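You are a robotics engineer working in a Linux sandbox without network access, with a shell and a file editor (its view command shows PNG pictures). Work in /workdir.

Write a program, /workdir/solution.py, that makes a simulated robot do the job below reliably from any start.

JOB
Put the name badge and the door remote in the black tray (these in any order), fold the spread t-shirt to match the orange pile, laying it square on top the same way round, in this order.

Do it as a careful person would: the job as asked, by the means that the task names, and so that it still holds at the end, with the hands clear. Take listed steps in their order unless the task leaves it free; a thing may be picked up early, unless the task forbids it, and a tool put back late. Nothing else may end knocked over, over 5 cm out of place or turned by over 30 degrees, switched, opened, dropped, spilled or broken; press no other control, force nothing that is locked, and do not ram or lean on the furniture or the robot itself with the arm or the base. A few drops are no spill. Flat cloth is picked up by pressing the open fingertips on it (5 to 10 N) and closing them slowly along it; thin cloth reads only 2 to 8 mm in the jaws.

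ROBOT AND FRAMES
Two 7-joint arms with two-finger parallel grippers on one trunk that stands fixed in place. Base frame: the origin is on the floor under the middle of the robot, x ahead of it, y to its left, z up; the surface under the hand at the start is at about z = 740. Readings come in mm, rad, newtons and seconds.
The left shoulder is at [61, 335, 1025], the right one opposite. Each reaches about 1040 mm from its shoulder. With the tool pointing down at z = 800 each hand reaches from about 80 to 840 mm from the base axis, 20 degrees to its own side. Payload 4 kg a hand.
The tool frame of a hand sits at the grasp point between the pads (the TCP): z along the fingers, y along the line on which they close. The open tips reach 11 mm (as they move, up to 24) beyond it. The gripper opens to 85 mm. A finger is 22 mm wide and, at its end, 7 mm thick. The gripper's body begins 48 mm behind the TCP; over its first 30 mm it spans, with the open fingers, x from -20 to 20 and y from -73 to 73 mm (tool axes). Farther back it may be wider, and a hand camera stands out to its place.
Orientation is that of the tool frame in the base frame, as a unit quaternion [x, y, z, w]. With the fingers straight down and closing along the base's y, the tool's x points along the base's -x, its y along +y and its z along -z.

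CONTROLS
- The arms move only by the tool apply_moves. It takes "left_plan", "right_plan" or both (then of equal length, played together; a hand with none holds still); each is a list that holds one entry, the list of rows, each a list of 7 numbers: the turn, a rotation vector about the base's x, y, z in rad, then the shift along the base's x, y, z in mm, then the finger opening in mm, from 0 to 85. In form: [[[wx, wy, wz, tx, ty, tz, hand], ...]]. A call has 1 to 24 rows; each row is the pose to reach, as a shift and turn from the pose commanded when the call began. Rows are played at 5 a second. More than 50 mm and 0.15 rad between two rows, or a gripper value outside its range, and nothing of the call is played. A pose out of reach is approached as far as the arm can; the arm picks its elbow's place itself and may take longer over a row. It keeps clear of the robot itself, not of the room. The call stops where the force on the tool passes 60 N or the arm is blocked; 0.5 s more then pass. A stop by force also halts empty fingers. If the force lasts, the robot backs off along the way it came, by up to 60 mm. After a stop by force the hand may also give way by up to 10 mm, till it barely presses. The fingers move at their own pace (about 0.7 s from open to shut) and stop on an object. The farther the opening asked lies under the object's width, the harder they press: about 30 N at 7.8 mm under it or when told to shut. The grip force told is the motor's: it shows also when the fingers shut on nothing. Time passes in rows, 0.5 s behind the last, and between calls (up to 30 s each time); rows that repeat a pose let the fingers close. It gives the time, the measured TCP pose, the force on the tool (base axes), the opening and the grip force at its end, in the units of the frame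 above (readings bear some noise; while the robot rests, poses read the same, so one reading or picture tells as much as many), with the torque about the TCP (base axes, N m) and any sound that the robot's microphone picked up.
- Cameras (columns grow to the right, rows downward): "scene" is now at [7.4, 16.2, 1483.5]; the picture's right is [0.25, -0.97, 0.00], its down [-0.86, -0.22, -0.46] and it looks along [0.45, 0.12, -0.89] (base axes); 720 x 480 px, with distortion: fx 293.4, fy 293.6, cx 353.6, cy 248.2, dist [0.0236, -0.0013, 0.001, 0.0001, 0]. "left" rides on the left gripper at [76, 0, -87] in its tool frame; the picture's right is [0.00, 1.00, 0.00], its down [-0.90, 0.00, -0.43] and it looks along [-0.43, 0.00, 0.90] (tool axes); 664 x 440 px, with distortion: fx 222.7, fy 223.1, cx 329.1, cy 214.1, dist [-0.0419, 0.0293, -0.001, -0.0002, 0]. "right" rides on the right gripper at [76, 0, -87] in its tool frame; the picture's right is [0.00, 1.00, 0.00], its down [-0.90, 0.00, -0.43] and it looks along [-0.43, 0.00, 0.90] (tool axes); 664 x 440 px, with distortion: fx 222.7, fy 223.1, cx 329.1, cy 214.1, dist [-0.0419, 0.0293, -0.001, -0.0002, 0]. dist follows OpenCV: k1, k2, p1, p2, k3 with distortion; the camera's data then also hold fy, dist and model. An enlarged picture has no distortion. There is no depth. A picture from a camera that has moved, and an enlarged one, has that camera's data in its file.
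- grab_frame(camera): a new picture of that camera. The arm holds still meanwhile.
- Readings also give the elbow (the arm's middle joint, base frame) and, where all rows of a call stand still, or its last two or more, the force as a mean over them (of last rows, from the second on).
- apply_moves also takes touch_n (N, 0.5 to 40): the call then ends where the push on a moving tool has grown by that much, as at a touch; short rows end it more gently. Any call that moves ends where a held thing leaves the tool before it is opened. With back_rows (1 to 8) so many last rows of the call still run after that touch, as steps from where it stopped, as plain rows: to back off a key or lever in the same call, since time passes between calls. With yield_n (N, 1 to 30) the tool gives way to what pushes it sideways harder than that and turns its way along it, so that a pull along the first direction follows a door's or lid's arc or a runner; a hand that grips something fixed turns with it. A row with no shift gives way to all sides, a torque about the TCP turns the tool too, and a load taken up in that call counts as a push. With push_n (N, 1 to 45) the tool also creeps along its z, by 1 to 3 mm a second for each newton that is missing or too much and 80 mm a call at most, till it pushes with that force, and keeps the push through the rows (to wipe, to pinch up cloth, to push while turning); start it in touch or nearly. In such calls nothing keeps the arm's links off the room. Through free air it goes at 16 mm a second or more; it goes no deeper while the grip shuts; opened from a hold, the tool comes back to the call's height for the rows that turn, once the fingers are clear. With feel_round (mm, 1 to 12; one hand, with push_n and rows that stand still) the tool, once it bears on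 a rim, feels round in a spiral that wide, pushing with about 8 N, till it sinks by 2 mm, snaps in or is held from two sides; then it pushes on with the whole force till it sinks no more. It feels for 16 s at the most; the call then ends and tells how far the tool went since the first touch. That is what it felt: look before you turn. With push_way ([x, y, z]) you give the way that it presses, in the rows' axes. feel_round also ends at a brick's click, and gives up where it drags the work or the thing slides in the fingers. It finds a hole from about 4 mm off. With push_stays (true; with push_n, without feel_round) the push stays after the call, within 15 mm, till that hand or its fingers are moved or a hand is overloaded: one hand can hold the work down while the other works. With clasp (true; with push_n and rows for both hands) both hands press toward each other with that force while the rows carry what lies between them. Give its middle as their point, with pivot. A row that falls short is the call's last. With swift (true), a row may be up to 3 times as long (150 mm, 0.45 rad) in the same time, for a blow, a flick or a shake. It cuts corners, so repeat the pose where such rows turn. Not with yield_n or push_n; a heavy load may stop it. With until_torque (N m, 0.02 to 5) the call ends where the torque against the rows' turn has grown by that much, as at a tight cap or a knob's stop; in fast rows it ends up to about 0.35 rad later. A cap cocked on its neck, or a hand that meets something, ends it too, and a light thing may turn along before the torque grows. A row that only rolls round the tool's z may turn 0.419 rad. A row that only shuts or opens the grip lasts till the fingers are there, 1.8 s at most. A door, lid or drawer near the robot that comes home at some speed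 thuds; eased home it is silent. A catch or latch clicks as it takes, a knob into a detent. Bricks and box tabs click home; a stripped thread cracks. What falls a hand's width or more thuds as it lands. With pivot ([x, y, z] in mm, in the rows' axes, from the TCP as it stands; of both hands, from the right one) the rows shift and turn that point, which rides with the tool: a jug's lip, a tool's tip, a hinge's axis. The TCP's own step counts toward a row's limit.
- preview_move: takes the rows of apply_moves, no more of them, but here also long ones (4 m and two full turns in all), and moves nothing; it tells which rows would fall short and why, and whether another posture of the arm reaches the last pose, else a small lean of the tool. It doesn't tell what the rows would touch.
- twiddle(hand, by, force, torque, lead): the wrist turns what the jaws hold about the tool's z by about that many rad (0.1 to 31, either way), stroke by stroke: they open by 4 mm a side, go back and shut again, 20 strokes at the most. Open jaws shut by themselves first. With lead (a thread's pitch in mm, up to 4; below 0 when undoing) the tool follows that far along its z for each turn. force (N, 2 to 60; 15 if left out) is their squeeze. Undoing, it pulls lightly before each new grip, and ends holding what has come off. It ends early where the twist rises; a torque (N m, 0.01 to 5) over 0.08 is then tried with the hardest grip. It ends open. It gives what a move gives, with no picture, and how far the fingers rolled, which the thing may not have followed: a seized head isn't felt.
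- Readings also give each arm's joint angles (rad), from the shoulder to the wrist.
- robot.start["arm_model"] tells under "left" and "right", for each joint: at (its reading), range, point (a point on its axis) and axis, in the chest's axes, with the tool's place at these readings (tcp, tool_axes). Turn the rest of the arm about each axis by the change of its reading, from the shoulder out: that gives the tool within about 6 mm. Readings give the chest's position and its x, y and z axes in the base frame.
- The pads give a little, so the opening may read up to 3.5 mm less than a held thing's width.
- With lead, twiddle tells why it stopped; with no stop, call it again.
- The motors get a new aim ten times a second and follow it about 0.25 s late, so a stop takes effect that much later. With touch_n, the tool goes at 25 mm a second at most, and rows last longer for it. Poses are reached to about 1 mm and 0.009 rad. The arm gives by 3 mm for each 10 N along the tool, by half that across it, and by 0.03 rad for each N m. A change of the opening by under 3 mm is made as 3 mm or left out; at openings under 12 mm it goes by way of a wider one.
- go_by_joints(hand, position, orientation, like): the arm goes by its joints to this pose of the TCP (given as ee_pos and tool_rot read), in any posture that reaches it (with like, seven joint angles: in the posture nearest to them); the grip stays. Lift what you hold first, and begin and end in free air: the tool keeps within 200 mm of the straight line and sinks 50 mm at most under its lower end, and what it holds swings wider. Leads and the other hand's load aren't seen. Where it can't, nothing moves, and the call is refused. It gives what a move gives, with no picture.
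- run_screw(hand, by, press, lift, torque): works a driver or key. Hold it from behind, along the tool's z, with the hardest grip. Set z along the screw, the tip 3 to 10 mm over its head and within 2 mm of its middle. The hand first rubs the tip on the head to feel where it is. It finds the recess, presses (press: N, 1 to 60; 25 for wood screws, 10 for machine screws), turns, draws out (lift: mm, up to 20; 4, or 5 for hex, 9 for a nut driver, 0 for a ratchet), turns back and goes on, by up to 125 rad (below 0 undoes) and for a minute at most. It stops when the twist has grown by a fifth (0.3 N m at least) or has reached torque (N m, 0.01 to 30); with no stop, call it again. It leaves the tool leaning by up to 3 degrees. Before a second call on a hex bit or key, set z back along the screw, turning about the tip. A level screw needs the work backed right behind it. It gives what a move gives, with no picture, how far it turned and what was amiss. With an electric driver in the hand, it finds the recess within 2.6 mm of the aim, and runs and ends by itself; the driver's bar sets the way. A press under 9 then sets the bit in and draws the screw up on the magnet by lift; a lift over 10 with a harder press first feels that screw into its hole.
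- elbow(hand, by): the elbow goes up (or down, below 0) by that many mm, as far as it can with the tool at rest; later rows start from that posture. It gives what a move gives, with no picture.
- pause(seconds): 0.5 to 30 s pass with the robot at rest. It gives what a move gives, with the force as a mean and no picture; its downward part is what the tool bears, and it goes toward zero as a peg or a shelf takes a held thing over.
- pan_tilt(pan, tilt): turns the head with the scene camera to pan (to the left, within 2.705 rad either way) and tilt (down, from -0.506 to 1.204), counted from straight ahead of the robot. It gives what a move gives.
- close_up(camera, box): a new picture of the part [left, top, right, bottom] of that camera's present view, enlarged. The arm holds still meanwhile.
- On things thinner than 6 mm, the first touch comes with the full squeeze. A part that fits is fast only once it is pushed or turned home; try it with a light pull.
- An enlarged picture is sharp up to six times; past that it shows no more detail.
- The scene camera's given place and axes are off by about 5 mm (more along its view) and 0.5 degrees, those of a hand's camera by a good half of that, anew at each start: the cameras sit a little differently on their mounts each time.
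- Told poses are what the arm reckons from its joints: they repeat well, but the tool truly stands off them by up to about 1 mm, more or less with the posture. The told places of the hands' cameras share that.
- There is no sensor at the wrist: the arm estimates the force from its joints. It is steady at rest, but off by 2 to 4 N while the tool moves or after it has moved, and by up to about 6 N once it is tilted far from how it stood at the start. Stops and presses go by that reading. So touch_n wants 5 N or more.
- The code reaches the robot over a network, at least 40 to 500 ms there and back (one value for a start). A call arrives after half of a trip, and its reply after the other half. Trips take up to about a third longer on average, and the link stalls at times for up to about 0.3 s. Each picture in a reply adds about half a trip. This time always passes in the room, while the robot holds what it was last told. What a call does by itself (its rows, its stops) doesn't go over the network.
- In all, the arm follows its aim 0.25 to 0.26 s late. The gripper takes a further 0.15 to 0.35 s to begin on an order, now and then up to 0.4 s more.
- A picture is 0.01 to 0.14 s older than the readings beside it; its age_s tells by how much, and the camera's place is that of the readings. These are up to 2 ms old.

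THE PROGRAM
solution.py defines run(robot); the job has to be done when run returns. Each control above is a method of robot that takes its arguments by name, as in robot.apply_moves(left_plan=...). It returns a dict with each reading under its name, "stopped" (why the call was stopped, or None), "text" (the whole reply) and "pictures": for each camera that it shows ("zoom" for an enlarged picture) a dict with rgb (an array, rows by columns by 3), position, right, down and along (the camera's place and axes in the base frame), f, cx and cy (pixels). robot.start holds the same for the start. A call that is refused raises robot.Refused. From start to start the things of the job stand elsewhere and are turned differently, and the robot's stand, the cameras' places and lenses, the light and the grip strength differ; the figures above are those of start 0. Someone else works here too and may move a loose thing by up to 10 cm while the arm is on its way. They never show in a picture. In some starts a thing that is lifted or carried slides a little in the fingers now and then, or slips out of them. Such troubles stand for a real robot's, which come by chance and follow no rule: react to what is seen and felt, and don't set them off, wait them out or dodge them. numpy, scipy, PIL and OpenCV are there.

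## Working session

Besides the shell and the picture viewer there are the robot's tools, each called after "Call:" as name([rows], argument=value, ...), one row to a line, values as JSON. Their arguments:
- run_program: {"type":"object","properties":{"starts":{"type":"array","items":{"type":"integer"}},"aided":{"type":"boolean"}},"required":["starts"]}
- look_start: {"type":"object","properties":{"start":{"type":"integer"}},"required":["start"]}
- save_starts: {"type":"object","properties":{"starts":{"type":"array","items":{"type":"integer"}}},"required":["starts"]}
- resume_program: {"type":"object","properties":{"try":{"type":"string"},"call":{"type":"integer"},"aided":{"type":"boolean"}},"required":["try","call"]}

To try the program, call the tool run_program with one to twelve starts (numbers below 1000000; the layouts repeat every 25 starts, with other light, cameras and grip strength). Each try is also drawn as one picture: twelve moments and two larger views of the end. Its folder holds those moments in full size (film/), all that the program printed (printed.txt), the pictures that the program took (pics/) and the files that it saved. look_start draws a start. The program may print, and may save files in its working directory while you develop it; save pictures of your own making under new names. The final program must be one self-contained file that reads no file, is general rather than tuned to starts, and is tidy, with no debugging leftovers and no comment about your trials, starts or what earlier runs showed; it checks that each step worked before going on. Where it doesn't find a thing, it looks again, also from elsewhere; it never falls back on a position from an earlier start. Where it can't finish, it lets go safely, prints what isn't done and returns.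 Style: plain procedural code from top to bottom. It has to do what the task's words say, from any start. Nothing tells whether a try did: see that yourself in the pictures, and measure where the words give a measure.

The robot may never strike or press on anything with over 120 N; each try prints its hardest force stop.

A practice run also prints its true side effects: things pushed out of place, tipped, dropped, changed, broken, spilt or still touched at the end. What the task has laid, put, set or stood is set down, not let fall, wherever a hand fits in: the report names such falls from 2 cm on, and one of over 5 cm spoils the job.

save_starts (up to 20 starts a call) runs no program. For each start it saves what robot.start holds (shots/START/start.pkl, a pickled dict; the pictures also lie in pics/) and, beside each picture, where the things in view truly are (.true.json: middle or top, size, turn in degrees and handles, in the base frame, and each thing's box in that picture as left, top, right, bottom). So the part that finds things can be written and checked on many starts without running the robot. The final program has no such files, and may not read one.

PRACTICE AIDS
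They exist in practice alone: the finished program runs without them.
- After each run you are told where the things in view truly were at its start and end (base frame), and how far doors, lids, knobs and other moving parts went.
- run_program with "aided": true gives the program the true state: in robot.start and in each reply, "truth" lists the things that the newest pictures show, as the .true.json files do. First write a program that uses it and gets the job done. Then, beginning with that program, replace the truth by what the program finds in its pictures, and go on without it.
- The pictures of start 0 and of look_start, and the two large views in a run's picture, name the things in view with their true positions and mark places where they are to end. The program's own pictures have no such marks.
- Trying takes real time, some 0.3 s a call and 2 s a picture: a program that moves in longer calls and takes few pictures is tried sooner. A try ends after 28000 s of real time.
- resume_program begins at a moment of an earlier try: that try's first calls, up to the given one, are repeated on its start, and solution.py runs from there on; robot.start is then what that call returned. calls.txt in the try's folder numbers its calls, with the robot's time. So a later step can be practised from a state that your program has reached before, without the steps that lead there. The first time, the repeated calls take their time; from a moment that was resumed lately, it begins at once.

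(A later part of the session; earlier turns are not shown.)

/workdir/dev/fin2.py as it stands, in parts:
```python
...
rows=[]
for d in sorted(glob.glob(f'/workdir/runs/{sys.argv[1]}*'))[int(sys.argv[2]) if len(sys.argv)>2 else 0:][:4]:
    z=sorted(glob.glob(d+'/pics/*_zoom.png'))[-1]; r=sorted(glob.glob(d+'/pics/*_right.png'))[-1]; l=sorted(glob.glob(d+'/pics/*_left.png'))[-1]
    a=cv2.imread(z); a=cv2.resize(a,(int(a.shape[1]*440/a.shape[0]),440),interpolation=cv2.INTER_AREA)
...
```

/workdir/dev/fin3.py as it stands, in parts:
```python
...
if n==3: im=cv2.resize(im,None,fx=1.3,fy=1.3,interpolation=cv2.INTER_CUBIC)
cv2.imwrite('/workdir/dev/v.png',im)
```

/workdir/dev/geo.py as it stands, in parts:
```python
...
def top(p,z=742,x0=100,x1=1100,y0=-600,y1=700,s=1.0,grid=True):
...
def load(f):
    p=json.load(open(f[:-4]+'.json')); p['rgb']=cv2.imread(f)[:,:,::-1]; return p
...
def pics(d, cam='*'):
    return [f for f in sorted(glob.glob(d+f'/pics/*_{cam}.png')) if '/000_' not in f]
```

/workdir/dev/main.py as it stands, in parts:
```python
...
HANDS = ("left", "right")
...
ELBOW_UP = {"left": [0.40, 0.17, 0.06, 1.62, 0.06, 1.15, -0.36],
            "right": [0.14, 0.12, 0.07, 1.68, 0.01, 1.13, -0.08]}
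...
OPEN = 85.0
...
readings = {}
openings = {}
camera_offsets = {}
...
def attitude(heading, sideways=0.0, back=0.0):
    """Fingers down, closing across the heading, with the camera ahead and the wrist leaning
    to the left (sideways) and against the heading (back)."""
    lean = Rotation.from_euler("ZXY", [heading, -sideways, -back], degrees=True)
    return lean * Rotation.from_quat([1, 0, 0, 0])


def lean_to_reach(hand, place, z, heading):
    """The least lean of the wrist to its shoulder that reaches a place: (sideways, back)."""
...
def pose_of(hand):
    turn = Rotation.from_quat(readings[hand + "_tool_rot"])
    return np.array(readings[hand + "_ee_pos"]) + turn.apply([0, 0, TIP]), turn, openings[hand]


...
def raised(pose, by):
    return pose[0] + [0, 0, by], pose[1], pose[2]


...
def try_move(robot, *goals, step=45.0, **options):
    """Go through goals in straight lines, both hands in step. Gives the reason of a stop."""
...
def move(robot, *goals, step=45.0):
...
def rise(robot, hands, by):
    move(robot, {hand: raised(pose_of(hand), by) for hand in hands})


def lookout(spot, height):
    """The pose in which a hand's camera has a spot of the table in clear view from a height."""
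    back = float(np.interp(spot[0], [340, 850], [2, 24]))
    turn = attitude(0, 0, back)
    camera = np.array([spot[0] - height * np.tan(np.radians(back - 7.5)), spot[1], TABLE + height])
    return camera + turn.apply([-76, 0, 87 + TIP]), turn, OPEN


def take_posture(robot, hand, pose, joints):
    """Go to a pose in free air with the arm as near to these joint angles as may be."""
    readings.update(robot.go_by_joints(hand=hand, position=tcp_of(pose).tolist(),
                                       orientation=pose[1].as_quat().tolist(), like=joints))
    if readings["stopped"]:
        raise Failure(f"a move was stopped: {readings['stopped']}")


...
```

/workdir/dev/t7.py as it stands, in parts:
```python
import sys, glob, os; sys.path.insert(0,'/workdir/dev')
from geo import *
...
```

```bash
cd /workdir; cp dev/main.py solution.py; grep -h "TRUTH\|BOX\|see_pile\|see_shirt" runs/024*/log.txt; ls runs/024_start17617/pics | tail -14; cat runs/024_start17617/pics/$(ls runs/024_start17617/pics | grep right.json | tail -1)
```

```text
79 see_shirt (591,183) h91.7 700x492
103 see_pile (402,-334) h0.0 362x290 top 772
116 see_shirt (592,183) h91.7 700x493
149 TRUTH halved {'name': 'orange t-shirt', 'centre': [562.0, 32.0, 746.0], 'corners': [[262.0, 109.0, 746.0], [322.0, -129.0, 750.0], [810.0, -114.0, 762.0], [855.0, 123.0, 746.0]], 'top_z': 773.0, 'own_corners': [[314.0, 158.0, 742.0], [781.0, 136.0, 743.0], [815.0, 80.0, 741.0], [305.0, 69.0, 741.0]], 'lies_open': 0.54, 'neck': [559.0, 218.0, 742.0]}
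162 see_pile (402,-333) h0.0 362x291 top 772
176 see_shirt (564,46) h91.7 377x494
229 see_pile (408,-337) h1.1 376x302 top 799
238 BOX None None [ 591. -389. 1200.]
240 BOX None None [ 331. -187. 1199.]
250 TRUTH end {'name': 'orange t-shirt', 'centre': [395.0, -336.0, 791.0], 'corners': [[234.0, -198.0, 805.0], [242.0, -483.0, 796.0], [571.0, -474.0, 797.0], [558.0, -186.0, 801.0]], 'top_z': 820.0, 'own_corners': [[545.0, -281.0, 781.0], [525.0, -379.0, 781.0], [454.0, -285.0, 780.0], [449.0, -382.0, 796.0]], 'lies_open': 0.3, 'neck': [578.0, -329.0, 781.0]}
86 see_shirt (595,188) h91.4 698x494
115 see_pile (408,-332) h0.4 363x292 top 772
131 see_shirt (595,188) h91.4 700x493
162 TRUTH halved {'name': 'orange t-shirt', 'centre': [565.0, 40.0, 746.0], 'corners': [[250.0, 114.0, 749.0], [320.0, -122.0, 761.0], [808.0, -114.0, 750.0], [871.0, 130.0, 749.0]], 'top_z': 762.0, 'own_corners': [[352.0, 153.0, 741.0], [799.0, 149.0, 742.0], [838.0, 108.0, 741.0], [297.0, 109.0, 741.0]], 'lies_open': 0.53, 'neck': [558.0, 226.0, 742.0]}
175 see_pile (407,-332) h0.4 363x292 top 772
190 see_shirt (565,60) h91.6 375x491
252 see_pile (414,-337) h0.4 380x304 top 798
263 BOX None None [ 591. -389. 1199.]
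266 BOX None None [ 332. -186. 1200.]
278 TRUTH end {'name': 'orange t-shirt', 'centre': [394.0, -333.0, 792.0], 'corners': [[232.0, -203.0, 805.0], [230.0, -465.0, 805.0], [569.0, -469.0, 806.0], [555.0, -183.0, 801.0]], 'top_z': 819.0, 'own_corners': [[543.0, -275.0, 781.0], [534.0, -373.0, 781.0], [459.0, -289.0, 780.0], [448.0, -370.0, 784.0]], 'lies_open': 0.29, 'neck': [576.0, -323.0, 781.0]}
86 see_shirt (592,187) h91.8 704x495
111 see_pile (405,-336) h0.0 361x290 top 778
128 see_shirt (591,186) h91.9 701x493
159 TRUTH halved {'name': 'orange t-shirt', 'centre': [564.0, 40.0, 746.0], 'corners': [[312.0, 172.0, 742.0], [322.0, -123.0, 749.0], [812.0, -112.0, 755.0], [849.0, 140.0, 746.0]], 'top_z': 773.0, 'own_corners': [[312.0, 172.0, 742.0], [786.0, 152.0, 749.0], [828.0, 82.0, 741.0], [317.0, 96.0, 741.0]], 'lies_open': 0.53, 'neck': [558.0, 224.0, 742.0]}
173 see_pile (405,-336) h-0.4 361x291 top 778
187 see_shirt (564,55) h92.1 375x493
245 see_pile (414,-342) h0.0 370x305 top 804
255 BOX None None [ 590. -390. 1199.]
258 BOX None None [ 330. -186. 1199.]
269 TRUTH end {'name': 'orange t-shirt', 'centre': [399.0, -337.0, 792.0], 'corners': [[249.0, -201.0, 819.0], [244.0, -478.0, 797.0], [574.0, -468.0, 799.0], [554.0, -185.0, 800.0]], 'top_z': 826.0, 'own_corners': [[550.0, -275.0, 780.0], [537.0, -384.0, 780.0], [452.0, -291.0, 780.0], [449.0, -368.0, 784.0]], 'lies_open': 0.3, 'neck': [581.0, -333.0, 781.0]}
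82 see_shirt (596,190) h91.5 708x494
107 see_pile (401,-331) h-0.2 363x292 top 767
123 see_shirt (593,190) h91.5 697x492
149 TRUTH halved {'name': 'orange t-shirt', 'centre': [565.0, 42.0, 746.0], 'corners': [[250.0, 114.0, 746.0], [322.0, -124.0, 747.0], [809.0, -112.0, 750.0], [861.0, 135.0, 746.0]], 'top_z': 764.0, 'own_corners': [[322.0, 168.0, 742.0], [811.0, 181.0, 742.0], [831.0, 95.0, 741.0], [300.0, 117.0, 741.0]], 'lies_open': 0.53, 'neck': [558.0, 228.0, 742.0]}
161 see_pile (401,-331) h0.0 363x291 top 767
176 see_shirt (563,63) h91.9 371x490
234 see_pile (393,-331) h0.4 386x294 top 794
245 BOX None None [ 592. -388. 1199.]
248 BOX None None [ 330. -187. 1200.]
259 TRUTH end {'name': 'orange t-shirt', 'centre': [384.0, -332.0, 790.0], 'corners': [[224.0, -196.0, 805.0], [229.0, -467.0, 791.0], [560.0, -475.0, 782.0], [549.0, -184.0, 798.0]], 'top_z': 822.0, 'own_corners': [[540.0, -270.0, 781.0], [509.0, -347.0, 781.0], [444.0, -270.0, 780.0], [444.0, -373.0, 788.0]], 'lies_open': 0.3, 'neck': [571.0, -328.0, 781.0]}
133_right.json
133_right.png
135_right.json
135_right.png
139_right.json
139_right.png
141_right.json
141_right.png
144_left.json
144_left.png
147_zoom.json
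147_zoom.png
148_scene.json
148_scene.png
{"position": [329.5, -187.1, 1199.9], "right": [0.0169, -0.9998, -0.0092], "down": [-0.9641, -0.0186, 0.2649], "along": [-0.265, 0.0044, -0.9642], "f": 222.7, "cx": 329.1, "cy": 214.1, "fy": 223.1, "dist": [-0.0419, 0.0293, -0.001, -0.0002, 0], "model": "radial", "age_s": 0.023}
```

```bash
cd /workdir; cat > dev/fin4.py <<'EOF'
import sys, glob, os; sys.path.insert(0,'/workdir/dev')
from geo import *
# halved shirt (left camera) | zoom of the end | side view of the end
rows=[]
for d in sorted(glob.glob(f'/workdir/runs/{sys.argv[1]}*'))[int(sys.argv[2]) if len(sys.argv)>2 else 0:][:4]:
    z=sorted(glob.glob(d+'/pics/*_zoom.png'))[-1]; L=sorted(glob.glob(d+'/pics/*_left.png')); l=L[-1]
    a=cv2.imread(z); a=cv2.resize(a,(int(a.shape[1]*440/a.shape[0]),440),interpolation=cv2.INTER_AREA)
    b=top(load(L[-2]),746,220,900,-180,260,1.0,False)
    b[340:]=top(load(L[-3]),746,220,900,-180,260,1.0,False)[340:]
    b=np.ascontiguousarray(np.rot90(b,-1))
    c=cv2.imread(l)[::-1,::-1][220:440,180:480]; c=cv2.resize(c,None,fx=2,fy=2,interpolation=cv2.INTER_CUBIC)
    cv2.putText(b,os.path.basename(d),(5,20),0,.7,(0,255,0),2)
    rows.append(np.hstack([b,a,c]))
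cv2.imwrite('/workdir/dev/v.png',np.vstack(rows))
EOF
python3 dev/fin4.py 024
```

```text
(no output)
```

View /workdir/dev/v.png

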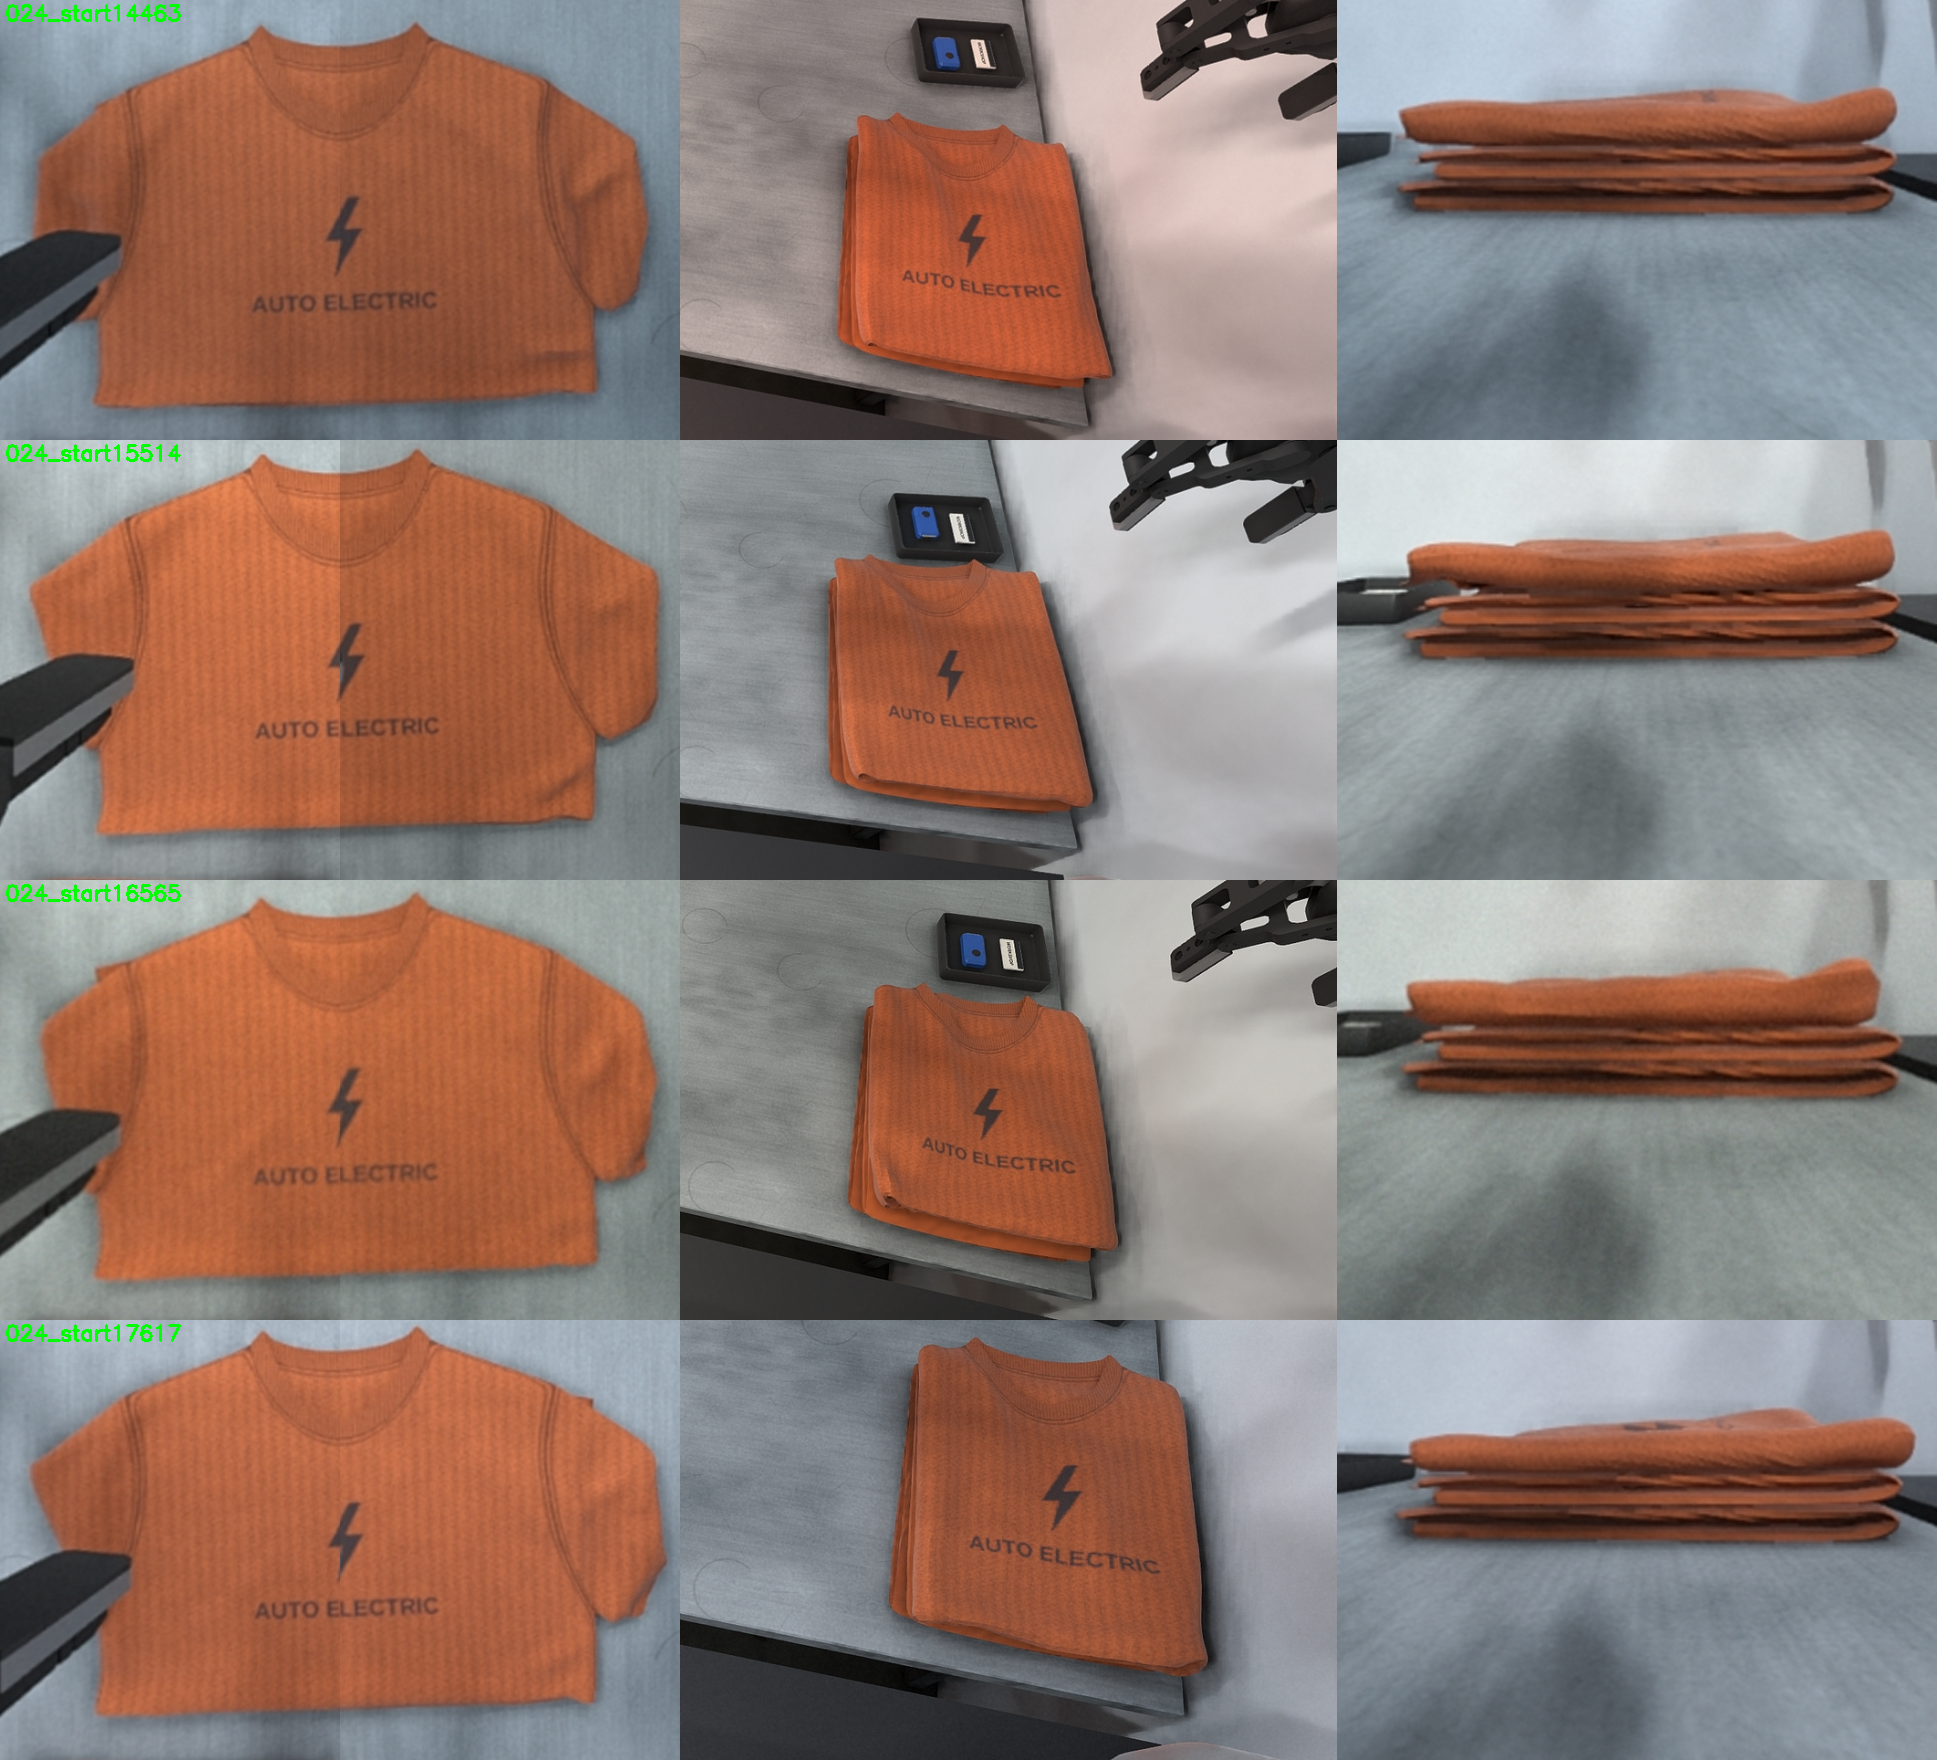

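```bash
cd /workdir; cat > dev/meas.py <<'EOF'
import sys, glob, os, re, ast; sys.path.insert(0,'/workdir/dev')
from geo import *
# edges of the finished pile against the true box of its top shirt (positive = outside it)
a=np.radians(1.0); R=np.array([[np.cos(a),np.sin(a)],[-np.sin(a),np.cos(a)]])
def outline(f,z):
    im=top(load(f),z,150,680,-560,-100,1.0,False).astype('f4')[:,:,::-1]+1
    m=cv2.morphologyEx((im[...,1]<0.71*im[...,0]).astype('u1'),cv2.MORPH_OPEN,np.ones((5,5),'u1'))
    c=max(cv2.findContours(m,cv2.RETR_EXTERNAL,cv2.CHAIN_APPROX_NONE)[0],key=cv2.contourArea)[:,0]
    return (np.stack([680-c[:,1],-100-c[:,0]],1)-[406,-329])@R.T
rows=[]
for d in sorted(glob.glob(f'/workdir/runs/{sys.argv[1]}*')):
    fs=pics(d,'right')[-2:]
    A,B=outline(fs[0],797),outline(fs[1],797)
    far=A[:,0].max()-186
    ra=[-A[(abs(A[:,0]-x)<8),1].min()-143 for x in (-130,-60,0,60,130)]
    ne=[-B[(abs(B[:,1]-y)<8),0].min()-186 for y in (110,55,0,-55,-110)]
    t=[ast.literal_eval(l[l.index('{'):]) for l in open(d+'/log.txt') if 'TRUTH end' in l][0]
    c=(np.array(t['corners'])[:,:2]-[406,-329])@R.T
    piles=[l.split('see_pile')[1].strip() for l in open(d+'/log.txt') if 'see_pile' in l]
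    half=[l.split('see_shirt')[1].strip() for l in open(d+'/log.txt') if 'see_shirt' in l]
    print(os.path.basename(d)[9:].rjust(6),'far %3.0f'%far,'near',np.round(ne).astype(int),'right',np.round(ra).astype(int),
      'corners x',np.round(abs(c[:,0])-186).astype(int),'y',np.round(abs(c[:,1])-143).astype(int),'mid',t['centre'][:2],'neck',t['neck'][:2],'top',t['top_z'])
    print('         ',piles[-2] if len(piles)>1 else '','|',half[-1] if half else '','|',piles[-1])
    rows.append([far,*ne,*ra,*(abs(c[:,0])-186),*(abs(c[:,1])-143),*t['centre'][:2],*t['neck'][:2],t['top_z']])
np.set_printoptions(linewidth=200,suppress=True)
print('mean',np.mean(rows,0).round(0)); print('sd  ',np.std(rows,0).round(0))
EOF
python3 dev/meas.py 024
```

```text
 14463 far   5 near [-6 -6 -8 -7 -5] right [ 9 15 15 16 13] corners x [-16 -19 -24 -32] y [-9  8  5 -3] mid [395.0, -336.0] neck [578.0, -329.0] top 820.0
          (402,-333) h0.0 362x291 top 772 | (564,46) h91.7 377x494 | (408,-337) h1.1 376x302 top 799
 15514 far   9 near [-12 -13 -14 -13 -11] right [ 8 16 16 13  8] corners x [-14  -8 -25 -34] y [-14 -10   0   0] mid [394.0, -333.0] neck [576.0, -323.0] top 819.0
          (407,-332) h0.4 363x292 top 772 | (565,60) h91.6 375x491 | (414,-337) h0.4 380x304 top 798
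 16565 far   5 near [-14 -12 -11 -11 -11] right [13 20 22 21 20] corners x [-31 -21 -20 -36] y [-12   3  -1  -2] mid [399.0, -337.0] neck [581.0, -333.0] top 826.0
          (405,-336) h-0.4 361x291 top 778 | (564,55) h92.1 375x493 | (414,-342) h0.0 370x305 top 804
 17617 far  -3 near [-1 -4  2 10  8] right [-8 -2 -1  4  5] corners x [ -6  -7 -35 -40] y [-7 -8  6 -1] mid [384.0, -332.0] neck [571.0, -328.0] top 822.0
          (401,-331) h0.0 363x291 top 767 | (563,63) h91.9 371x490 | (393,-331) h0.4 386x294 top 794
mean [   4.   -8.   -9.   -8.   -5.   -5.    5.   12.   13.   14.   12.  -17.  -14.  -26.  -36.  -11.   -2.    2.   -1.  393. -334.  576. -328.  822.]
sd   [4. 5. 4. 6. 9. 8. 8. 8. 8. 6. 6. 9. 7. 5. 3. 3. 8. 3. 1. 6. 2. 4. 4. 3.]
```

```bash
cd /workdir; cat > dev/tail_pat.py <<'EOF'


def _truth(robot, tag):
    r = robot.grab_frame(camera="scene")
    for t in r.get("truth", []):
        if t["name"] == "orange t-shirt":
            print(tag, t["centre"], t["corners"], t["top_z"])
def _side(robot):
    move(robot, {"right": (np.array([330., -330, 1150]), attitude(0, 0, 4), 85.)})
    move(robot, {"left": (np.array([400., 0, 950]), attitude(90, 0, -30), 85.)}, {"left": (np.array([400., -20, 860]), attitude(90, 0, -75), 85.)})
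    robot.grab_frame(camera="left")
    move(robot, {"left": (np.array([400., 100, 1000]), attitude(90, 0, -30), 85.)})
    robot.close_up(camera="scene", box=[410, 150, 650, 370])
def run(robot):
    readings.update(robot.start)
    openings.update(dict.fromkeys(HANDS, OPEN))
    camera_offsets.update(dict.fromkeys(HANDS, 0.0))
    if "left_ee_pos" not in readings:
        readings.update(robot.pause(seconds=0.5))
    _truth(robot, "before")
    for x, y in [(262, -215), (300, -215), (262, -260), (262, -440), (300, -440)]:
        lean = 0 if y > -400 else 15
        pose = (np.array([x, y, 850.]), attitude(0, lean, 0), 20.)
        move(robot, {"right": pose})
        print(try_move(robot, {"right": raised(pose, -75)}, touch_n=10), pose_of("right")[0].round(), readings["right_ft_force"])
        rise(robot, ["right"], 70)
        _truth(robot, "after %d %d" % (x, y))
    _side(robot)
    _truth(robot, "end")
EOF
cat dev/main.py dev/tail_pat.py > solution.py; tail -3 runs/024_start16565/calls.txt
```

```text
117 268.9 s apply_moves
118 269.2 s close_up
119 269.7 s grab_frame
```

Call:
resume_program(try="024_start16565", call=117, aided=true)

```text
start 16565: the program crashed; ended at 292 s after 12 calls; force stops 0; side effects: none; picture: runs/025_start16565/film.png
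truly, at the start (base frame, mm): name badge middle [654.0, -235.0, 746.0], turned -111.0 degrees; black tray top [708.0, -378.0, 744.0], turned -87.0 degrees; door remote middle [759.0, -195.0, 748.0], turned -91.0 degrees; orange t-shirt middle [592.0, 205.0, 742.0], its own corners (two of the hem, then the upper outer ends) [[353.0, -169.0, 742.0], [850.0, -156.0, 742.0], [949.0, 397.0, 741.0], [225.0, 378.0, 741.0]], the middle of its top edge [583.0, 518.0, 742.0], 100% lying open; folded orange t-shirt middle [406.0, -329.0, 769.0], turned -89.0 degrees; folded orange t-shirt middle [411.0, -323.0, 750.0], turned -91.0 degrees; black tray middle [708.0, -378.0, 754.0], turned -87.0 degrees
truly, at the end (base frame, mm): name badge middle [709.0, -409.0, 750.0], turned -176.0 degrees; black tray top [708.0, -378.0, 744.0], turned -87.0 degrees; door remote middle [706.0, -350.0, 752.0], turned -177.0 degrees; orange t-shirt middle [399.0, -338.0, 791.0], its own corners (two of the hem, then the upper outer ends) [[550.0, -275.0, 780.0], [537.0, -384.0, 780.0], [452.0, -291.0, 780.0], [449.0, -369.0, 784.0]], the middle of its top edge [580.0, -333.0, 781.0], 30% lying open; folded orange t-shirt middle [406.0, -329.0, 769.0], turned -89.0 degrees; folded orange t-shirt middle [411.0, -323.0, 750.0], turned -91.0 degrees
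before [399.0, -337.0, 792.0] [[249.0, -201.0, 819.0], [244.0, -478.0, 797.0], [574.0, -468.0, 799.0], [554.0, -185.0, 800.0]] 826.0
stopped in row 2 (right hand): the force on the tool changed by as much as was asked; the commanded pose now lies on the row's line, as far along as the tool got [ 262. -216.  790.] [-0.3, -1.2, 5.1]
after 262 -215 [399.0, -338.0, 792.0] [[247.0, -199.0, 785.0], [245.0, -478.0, 797.0], [574.0, -468.0, 799.0], [554.0, -184.0, 799.0]] 821.0
stopped in row 2 (right hand): the force on the tool changed by as much as was asked; the commanded pose now lies on the row's line, as far along as the tool got [ 301. -216.  789.] [0.5, -1.7, 5.9]
after 300 -215 [399.0, -338.0, 791.0] [[247.0, -200.0, 785.0], [245.0, -479.0, 797.0], [574.0, -468.0, 798.0], [554.0, -183.0, 799.0]] 821.0
stopped in row 1 (right hand): the arm was blocked (upper arm on something outside); the commanded pose is now the measured one [ 268. -265.  855.] [-0.1, -0.4, 0.8]
Traceback (most recent call last):
  File "solution.py", line 795, in run
    rise(robot, ["right"], 70)
    ~~~~^^^^^^^^^^^^^^^^^^^^^^
  File "solution.py", line 187, in rise
    move(robot, {hand: raised(pose_of(hand), by) for hand in hands})
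    ~~~~^^^^^^^^^^^^^^^^^^^^^^^^^^^^^^^^^^^^^^^^^^^^^^^^^^^^^^^^^^^^
  File "solution.py", line 176, in move
    raise Failure(f"a move was stopped: {stop}")
<run_path>.Failure: a move was stopped: stopped in row 2 (right hand): the arm was blocked; the commanded pose is now the measured one
```

```bash
cd /workdir; python3 - <<'EOF'
s=open('dev/tail_pat.py').read()
a=s.index('    for x, y in [(262'); b=s.index('    _side(robot)\n    _truth(robot, "end")')
s=s[:a]+'''    take_posture(robot, "right", lookout((570, -300), 430), ELBOW_UP["right"])
    move(robot, {"right": lookout((820, -330), 430)})
    for x, y in [(262, -215), (262, -290), (262, -370), (262, -450), (330, -455), (400, -455), (470, -455), (540, -455), (540, -205), (470, -205), (400, -205), (330, -205)]:
        place = np.array([x, y])
        pose = (np.array([x, y, 850.]), attitude(-90, *lean_to_reach("left", place, 780, -90)), 20.)
        move(robot, {"left": pose})
        try_move(robot, {"left": raised(pose, -75)}, touch_n=10)
        print(pose_of("left")[0].round(), readings["left_ft_force"])
        rise(robot, ["left"], 70)
        _truth(robot, "after %d %d" % (x, y))
    move(robot, {"left": (np.array([400., 100, 1000]), attitude(0, 0, 0), 85.)})
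'''+s[b:]
s=s.replace('''    move(robot, {"right": (np.array([330., -330, 1150]), attitude(0, 0, 4), 85.)})\n''','')
s=s.replace('''    _truth(robot, "before")\n''','''    _truth(robot, "before")\n    take_posture(robot, "left", lookout((570, 200), 430), ELBOW_UP["left"])\n''')
open('dev/tail_pat.py','w').write(s)
EOF
cat dev/main.py dev/tail_pat.py > solution.py
```

```text
(no output)
```

Call:
resume_program(try="024_start16565", call=117, aided=true)

```text
start 16565: the program crashed; ended at 304 s after 17 calls; force stops 0; side effects: none; picture: runs/026_start16565/film.png
truly, at the start (base frame, mm): name badge middle [654.0, -235.0, 746.0], turned -111.0 degrees; black tray top [708.0, -378.0, 744.0], turned -87.0 degrees; door remote middle [759.0, -195.0, 748.0], turned -91.0 degrees; orange t-shirt middle [592.0, 205.0, 742.0], its own corners (two of the hem, then the upper outer ends) [[353.0, -169.0, 742.0], [850.0, -156.0, 742.0], [949.0, 397.0, 741.0], [225.0, 378.0, 741.0]], the middle of its top edge [583.0, 518.0, 742.0], 100% lying open; folded orange t-shirt middle [406.0, -329.0, 769.0], turned -89.0 degrees; folded orange t-shirt middle [411.0, -323.0, 750.0], turned -91.0 degrees; black tray middle [708.0, -378.0, 754.0], turned -87.0 degrees
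truly, at the end (base frame, mm): name badge middle [709.0, -409.0, 750.0], turned -176.0 degrees; black tray top [708.0, -378.0, 744.0], turned -87.0 degrees; door remote middle [706.0, -350.0, 752.0], turned -177.0 degrees; orange t-shirt middle [399.0, -338.0, 791.0], its own corners (two of the hem, then the upper outer ends) [[550.0, -276.0, 780.0], [537.0, -384.0, 780.0], [453.0, -292.0, 780.0], [450.0, -369.0, 784.0]], the middle of its top edge [581.0, -334.0, 781.0], 30% lying open; folded orange t-shirt middle [406.0, -329.0, 769.0], turned -89.0 degrees; folded orange t-shirt middle [411.0, -323.0, 750.0], turned -91.0 degrees; black tray middle [708.0, -378.0, 754.0], turned -87.0 degrees
before [399.0, -337.0, 792.0] [[249.0, -201.0, 819.0], [244.0, -478.0, 797.0], [574.0, -468.0, 799.0], [554.0, -185.0, 800.0]] 826.0
[ 263. -216.  790.] [1.8, -0.4, 3.8]
after 262 -215 [399.0, -338.0, 792.0] [[247.0, -199.0, 785.0], [245.0, -478.0, 797.0], [574.0, -468.0, 799.0], [554.0, -184.0, 799.0]] 821.0
[ 262. -292.  786.] [-0.2, -0.6, 4.3]
after 262 -290 [399.0, -338.0, 792.0] [[247.0, -200.0, 787.0], [245.0, -479.0, 797.0], [574.0, -468.0, 798.0], [554.0, -185.0, 799.0]] 821.0
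[ 262. -371.  785.] [0.5, -0.3, 2.4]
after 262 -370 [399.0, -338.0, 791.0] [[247.0, -201.0, 787.0], [245.0, -478.0, 796.0], [574.0, -468.0, 798.0], [554.0, -185.0, 800.0]] 820.0
Traceback (most recent call last):
  File "solution.py", line 795, in run
    move(robot, {"left": pose})
    ~~~~^^^^^^^^^^^^^^^^^^^^^^^
  File "solution.py", line 179, in move
    raise Failure(f"the {hand} hand fell short of its goal")
<run_path>.Failure: the left hand fell short of its goal
```

```bash
cd /workdir; python3 - <<'EOF'
s=open('dev/tail_pat.py').read()
s=s.replace("[(262, -215), (262, -290), (262, -370), (262, -450), (330, -455), (400, -455), (470, -455), (540, -455), (540, -205), (470, -205), (400, -205), (330, -205)]",
"[(262, -215), (330, -205), (400, -205), (470, -205), (540, -205), (540, -455), (470, -455), (400, -455), (330, -455), (280, -440)]")
s=s.replace('''        move(robot, {"left": pose})\n''','''        try_move(robot, {"left": pose})\n''')
s=s.replace('''        rise(robot, ["left"], 70)\n''','''        try_move(robot, {"left": pose})\n''')
open('dev/tail_pat.py','w').write(s)
EOF
cat dev/main.py dev/tail_pat.py > solution.py
```

```text
(no output)
```

Call:
resume_program(try="024_start16565", call=117, aided=true)

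```text
start 16565: the program ran to its end; ended at 360 s after 50 calls; force stops 0; side effects: none; picture: runs/027_start16565/film.png
truly, at the start (base frame, mm): name badge middle [654.0, -235.0, 746.0], turned -111.0 degrees; black tray top [708.0, -378.0, 744.0], turned -87.0 degrees; door remote middle [759.0, -195.0, 748.0], turned -91.0 degrees; orange t-shirt middle [592.0, 205.0, 742.0], its own corners (two of the hem, then the upper outer ends) [[353.0, -169.0, 742.0], [850.0, -156.0, 742.0], [949.0, 397.0, 741.0], [225.0, 378.0, 741.0]], the middle of its top edge [583.0, 518.0, 742.0], 100% lying open; folded orange t-shirt middle [406.0, -329.0, 769.0], turned -89.0 degrees; folded orange t-shirt middle [411.0, -323.0, 750.0], turned -91.0 degrees; black tray middle [708.0, -378.0, 754.0], turned -87.0 degrees
truly, at the end (base frame, mm): name badge middle [709.0, -409.0, 750.0], turned -176.0 degrees; black tray top [708.0, -378.0, 744.0], turned -87.0 degrees; door remote middle [706.0, -350.0, 752.0], turned -177.0 degrees; orange t-shirt middle [401.0, -340.0, 791.0], its own corners (two of the hem, then the upper outer ends) [[550.0, -277.0, 780.0], [537.0, -385.0, 780.0], [453.0, -293.0, 780.0], [450.0, -370.0, 784.0]], the middle of its top edge [581.0, -334.0, 781.0], 30% lying open; black tray middle [708.0, -378.0, 754.0], turned -87.0 degrees; folded orange t-shirt middle [406.0, -330.0, 769.0], turned -89.0 degrees; folded orange t-shirt middle [411.0, -323.0, 750.0], turned -91.0 degrees
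before [399.0, -337.0, 792.0] [[249.0, -201.0, 819.0], [244.0, -478.0, 797.0], [574.0, -468.0, 799.0], [554.0, -185.0, 800.0]] 826.0
[ 262. -216.  789.] [1.1, 1.0, 3.9]
after 262 -215 [399.0, -338.0, 792.0] [[247.0, -199.0, 786.0], [245.0, -479.0, 797.0], [574.0, -468.0, 799.0], [554.0, -184.0, 799.0]] 821.0
[ 331. -206.  788.] [0.4, -0.2, 5.1]
after 330 -205 [399.0, -337.0, 792.0] [[248.0, -200.0, 788.0], [245.0, -478.0, 797.0], [574.0, -468.0, 798.0], [553.0, -183.0, 799.0]] 821.0
[ 401. -205.  788.] [0.3, 0.0, 4.5]
after 400 -205 [399.0, -337.0, 791.0] [[248.0, -200.0, 788.0], [245.0, -478.0, 797.0], [574.0, -468.0, 798.0], [553.0, -182.0, 798.0]] 821.0
[ 471. -206.  788.] [0.3, 1.6, 4.8]
after 470 -205 [399.0, -337.0, 791.0] [[248.0, -200.0, 788.0], [245.0, -478.0, 796.0], [574.0, -468.0, 798.0], [552.0, -180.0, 796.0]] 821.0
[ 542. -205.  789.] [0.3, 1.2, 6.0]
after 540 -205 [400.0, -338.0, 791.0] [[248.0, -200.0, 788.0], [245.0, -478.0, 796.0], [574.0, -468.0, 798.0], [552.0, -178.0, 790.0]] 821.0
[ 541. -457.  799.] [-0.4, 2.2, 3.6]
after 540 -455 [400.0, -338.0, 791.0] [[248.0, -201.0, 788.0], [245.0, -479.0, 797.0], [573.0, -469.0, 793.0], [552.0, -179.0, 789.0]] 821.0
[ 470. -456.  796.] [-0.3, 2.0, 3.4]
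after 470 -455 [400.0, -339.0, 791.0] [[248.0, -203.0, 788.0], [247.0, -480.0, 797.0], [573.0, -469.0, 793.0], [552.0, -179.0, 790.0]] 821.0
[ 401. -455.  795.] [-0.5, 2.3, 3.1]
after 400 -455 [401.0, -340.0, 791.0] [[248.0, -206.0, 787.0], [250.0, -483.0, 798.0], [573.0, -469.0, 792.0], [552.0, -180.0, 791.0]] 821.0
[ 330. -457.  847.] [-1.4, 7.4, -0.3]
after 330 -455 [401.0, -340.0, 791.0] [[248.0, -206.0, 787.0], [250.0, -483.0, 798.0], [573.0, -469.0, 792.0], [552.0, -180.0, 791.0]] 821.0
[ 301. -455.  866.] [-0.8, 11.6, 5.9]
after 280 -440 [401.0, -340.0, 791.0] [[248.0, -206.0, 787.0], [250.0, -483.0, 798.0], [573.0, -469.0, 792.0], [552.0, -180.0, 791.0]] 821.0
end [401.0, -340.0, 791.0] [[248.0, -206.0, 787.0], [250.0, -483.0, 798.0], [573.0, -469.0, 792.0], [552.0, -180.0, 791.0]] 821.0
```

```bash
cd /workdir; cp dev/main.py solution.py; python3 - <<'EOF'
import sys, glob; sys.path.insert(0,'dev')
from geo import *
rows=[]
for d in ('runs/024_start16565','runs/027_start16565'):
    z=sorted(glob.glob(d+'/pics/*_zoom.png'))[-1]; l=sorted(glob.glob(d+'/pics/*_left.png'))[-1]
    a=cv2.imread(z); a=cv2.resize(a,(int(a.shape[1]*440/a.shape[0]),440),interpolation=cv2.INTER_AREA)
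    c=cv2.imread(l)[::-1,::-1][240:350,180:480]; c=cv2.resize(c,None,fx=4,fy=4,interpolation=cv2.INTER_CUBIC)
    rows.append(np.hstack([a[:,100:550],c]))
cv2.imwrite('dev/v.png',np.vstack(rows))
EOF
```

```text
(no output)
```

View /workdir/dev/v.png

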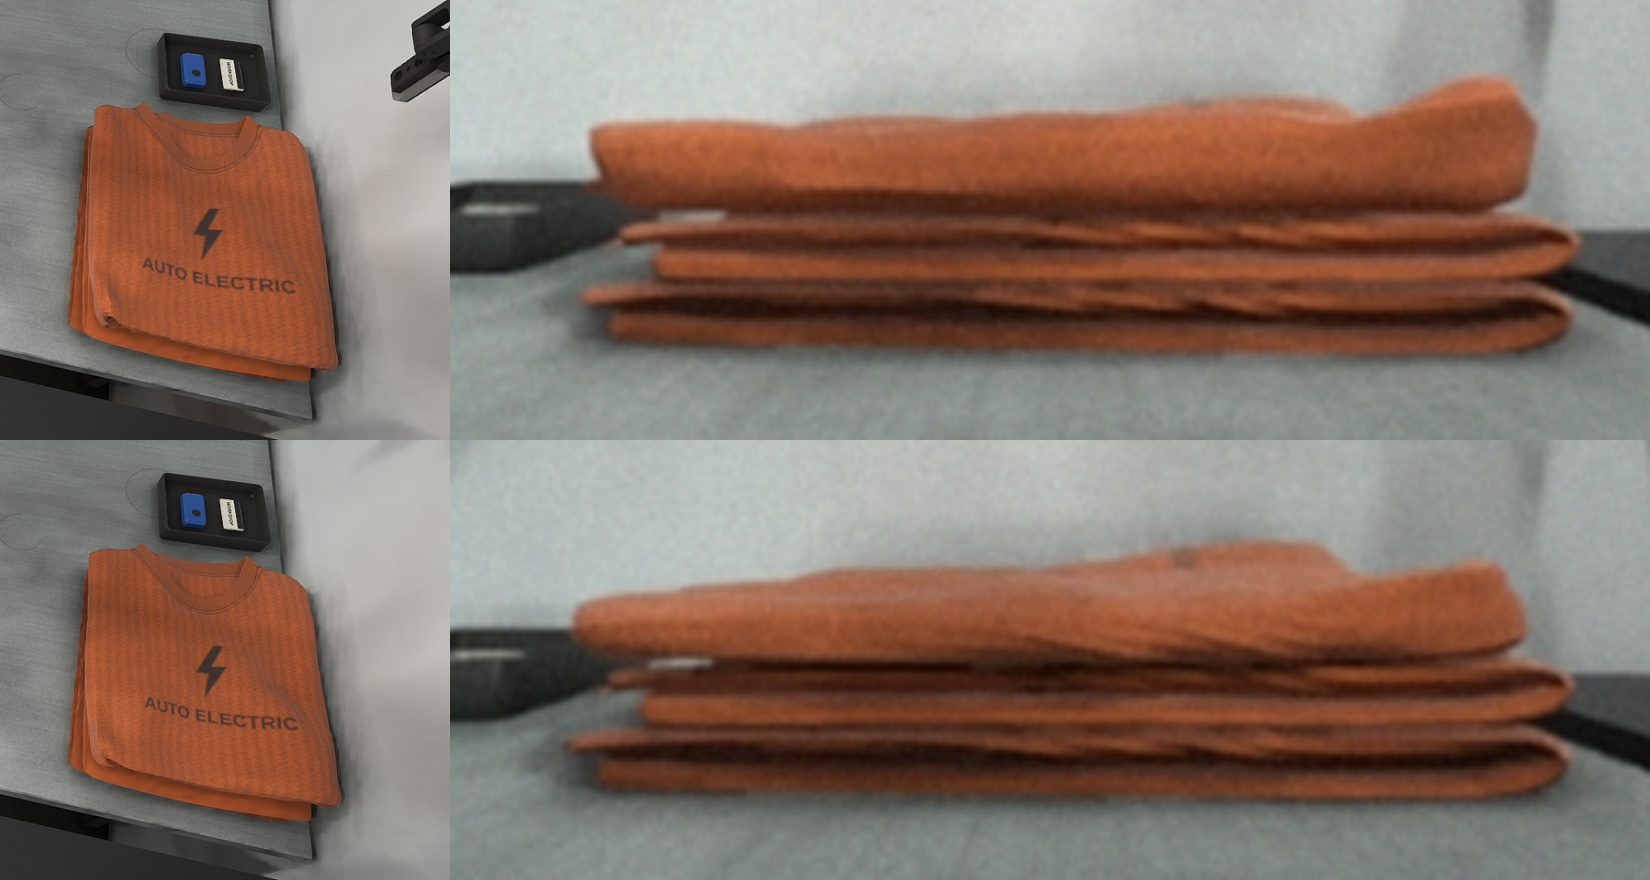

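```bash
cd /workdir; tail -26 runs/024_start16565/calls.txt | awk '{printf "%s:%s(%s) ", $1,$4,$2} END{print ""}'; grep -A2 "play" runs/024_start16565/log.txt | tail -62 | head -36 | cut -c1-190
```

```text
94:apply_moves(213.8) 95:apply_moves(218.4) 96:apply_moves(222.2) 97:apply_moves(225.1) 98:apply_moves(226.9) 99:apply_moves(228.5) 100:apply_moves(229.8) 101:go_by_joints(232.8) 102:go_by_joints(237.4) 103:apply_moves(240.0) 104:grab_frame(240.3) 105:apply_moves(242.1) 106:grab_frame(242.4) 107:apply_moves(245.0) 108:grab_frame(245.3) 109:apply_moves(252.4) 110:apply_moves(255.0) 111:grab_frame(255.3) 112:apply_moves(258.1) 113:grab_frame(258.4) 114:apply_moves(260.3) 115:apply_moves(265.9) 116:grab_frame(266.3) 117:apply_moves(268.9) 118:close_up(269.2) 119:grab_frame(269.7) 
187 play 4   
       l tip [ 630.  200. 1041.] goal [ 630.  200. 1041.] w 85.2 g 0.0 F [0.0, 0.4, 0.7] el [ 218.  282. 1412.] q [0.33, 0.4, 0.08, 1.36, 0.07, 1.04, -0.29]
187 see_shirt (564,55) h92.1 375x493
193 play 17   
       l tip [412. 163. 755.] goal [412. 163. 756.] w 75.2 g 0.1 F [0.8, 1.0, 1.3] el [ 264.  189. 1365.] q [0.63, 0.63, 0.26, 2.05, -0.31, 0.5, -1.75] 
       r tip [ 423. -117.  756.] goal [ 422. -118.  756.] w 75.2 g 0.1 F [-0.7, -1.9, 0.9] el [ 306. -238. 1354.] q [0.38, 0.68, -0.22, 1.93, 0.28, 0.56, 0.82]
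194 play 4 {'push_n': 7, 'push_way': [0, 0, -1]}  
       l tip [412. 163. 751.] goal [412. 163. 755.] w 75.2 g 0.0 F [0.4, 0.1, 1.7] el [ 268.  188. 1362.] q [0.62, 0.64, 0.25, 2.05, -0.32, 0.48, -1.74] 
       r tip [ 422. -118.  749.] goal [ 423. -117.  756.] w 75.2 g 0.1 F [0.7, -2.8, 1.1] el [ 310. -236. 1350.] q [0.38, 0.69, -0.22, 1.94, 0.28, 0.54, 0.82]
204 play 14 {'push_n': 7, 'push_way': [0, 0, -1]}  
       l tip [414. 161. 746.] goal [412. 163. 751.] w 9.6 g 17.4 F [0.2, -0.2, 6.8] el [ 273.  188. 1359.] q [0.61, 0.65, 0.24, 2.05, -0.33, 0.47, -1.73] 
       r tip [ 424. -117.  746.] goal [ 422. -118.  749.] w 6.4 g 17.0 F [1.1, -1.4, 7.3] el [ 313. -236. 1348.] q [0.38, 0.7, -0.22, 1.94, 0.28, 0.53, 0.82]
--
207 play 10   
       l tip [500. 167. 947.] goal [502. 166. 950.] w 9.2 g 16.6 F [1.9, 0.5, -0.4] el [ 173.  235. 1419.] q [0.74, 0.35, 0.44, 1.73, -0.1, 0.93, -1.88] 
       r tip [ 511. -115.  947.] goal [ 512. -114.  950.] w 6.0 g 16.0 F [2.4, -0.9, -0.5] el [ 222. -305. 1413.] q [0.19, 0.4, -0.35, 1.66, 0.17, 0.92, 1.02]
210 play 11   
       l tip [ 569.  169. 1226.] goal [ 570.  169. 1226.] w 8.4 g 15.6 F [0.3, -0.4, -0.6] el [  69.  328. 1446.] q [0.98, 0.01, 0.44, 1.51, 0.48, 0.98, -2.28] 
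       r tip [ 581. -113. 1225.] goal [ 580. -112. 1226.] w 6.0 g 15.9 F [1.9, -1.6, 0.2] el [ 191. -304. 1424.] q [0.24, 0.33, -0.35, 0.93, 0.24, 1.48, 1.11]
214 play 15   
       l tip [ 552.  -95. 1226.] goal [ 552.  -95. 1226.] w 8.4 g 14.4 F [-1.2, 2.1, 1.2] el [ 156.  261. 1429.] q [0.67, 0.28, 0.26, 1.23, -0.65, 1.0, -0.41] 
       r tip [ 270.  -93. 1226.] goal [ 271.  -94. 1226.] w 6.0 g 15.5 F [2.5, -2.6, -1.7] el [  13. -361. 1442.] q [0.47, -0.13, -0.44, 1.35, 0.11, 1.69, -0.91]
218 play 19   
       l tip [ 519. -441. 1137.] goal [ 519. -440. 1137.] w 8.0 g 14.5 F [-0.6, 2.4, 1.0] el [ 216.   47. 1295.] q [1.09, 0.87, 0.35, 0.59, -0.53, 0.81, -0.96] 
       r tip [ 238. -439. 1137.] goal [ 239. -438. 1137.] w 5.6 g 15.2 F [0.1, -0.6, 1.0] el [ -43. -370. 1431.] q [0.32, -0.27, 0.21, 1.78, 0.39, 1.75, -0.1]
222 play 15   
       l tip [ 520. -337.  931.] goal [ 520. -337.  931.] w 8.0 g 14.5 F [-1.7, 0.7, 0.8] el [ 273.  110. 1313.] q [0.82, 0.82, -0.07, 1.28, -0.71, 0.34, -0.36] 
       r tip [ 239. -334.  931.] goal [ 239. -335.  931.] w 5.6 g 15.3 F [0.3, -2.8, 0.9] el [  98. -313. 1444.] q [0.55, 0.1, -0.23, 2.3, 0.44, 1.2, -1.04]
225 play 10   
       l tip [ 520. -225.  811.] goal [ 521. -225.  811.] w 8.0 g 14.4 F [-0.9, 1.9, 1.3] el [ 357.  181. 1283.] q [0.48, 0.92, -0.38, 1.53, -0.7, 0.19, -0.02] 
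       r tip [ 240. -223.  811.] goal [ 240. -223.  811.] w 5.6 g 15.6 F [0.4, -0.5, 1.4] el [ 226. -158. 1371.] q [0.83, 0.61, -0.26, 2.17, 0.49, 1.01, -1.49]
227 play 2   
       l tip [ 521. -225.  811.] goal [ 520. -225.  811.] w 40.4 g 0.2 F [0.1, 1.6, 1.6] el [ 356.  181. 1283.] q [0.48, 0.92, -0.38, 1.53, -0.7, 0.19, -0.02] 
       r tip [ 240. -224.  811.] goal [ 240. -223.  811.] w 40.8 g 0.1 F [-0.3, -0.2, 1.3] el [ 225. -159. 1372.] q [0.83, 0.61, -0.26, 2.17, 0.49, 1.01, -1.49]
228 play 3   
       l tip [ 521. -155.  908.] goal [ 521. -155.  907.] w 40.0 g 0.1 F [0.1, 1.6, 0.3] el [ 302.  238. 1356.] q [0.38, 0.67, -0.34, 1.63, -0.68, 0.38, -0.07] 
```

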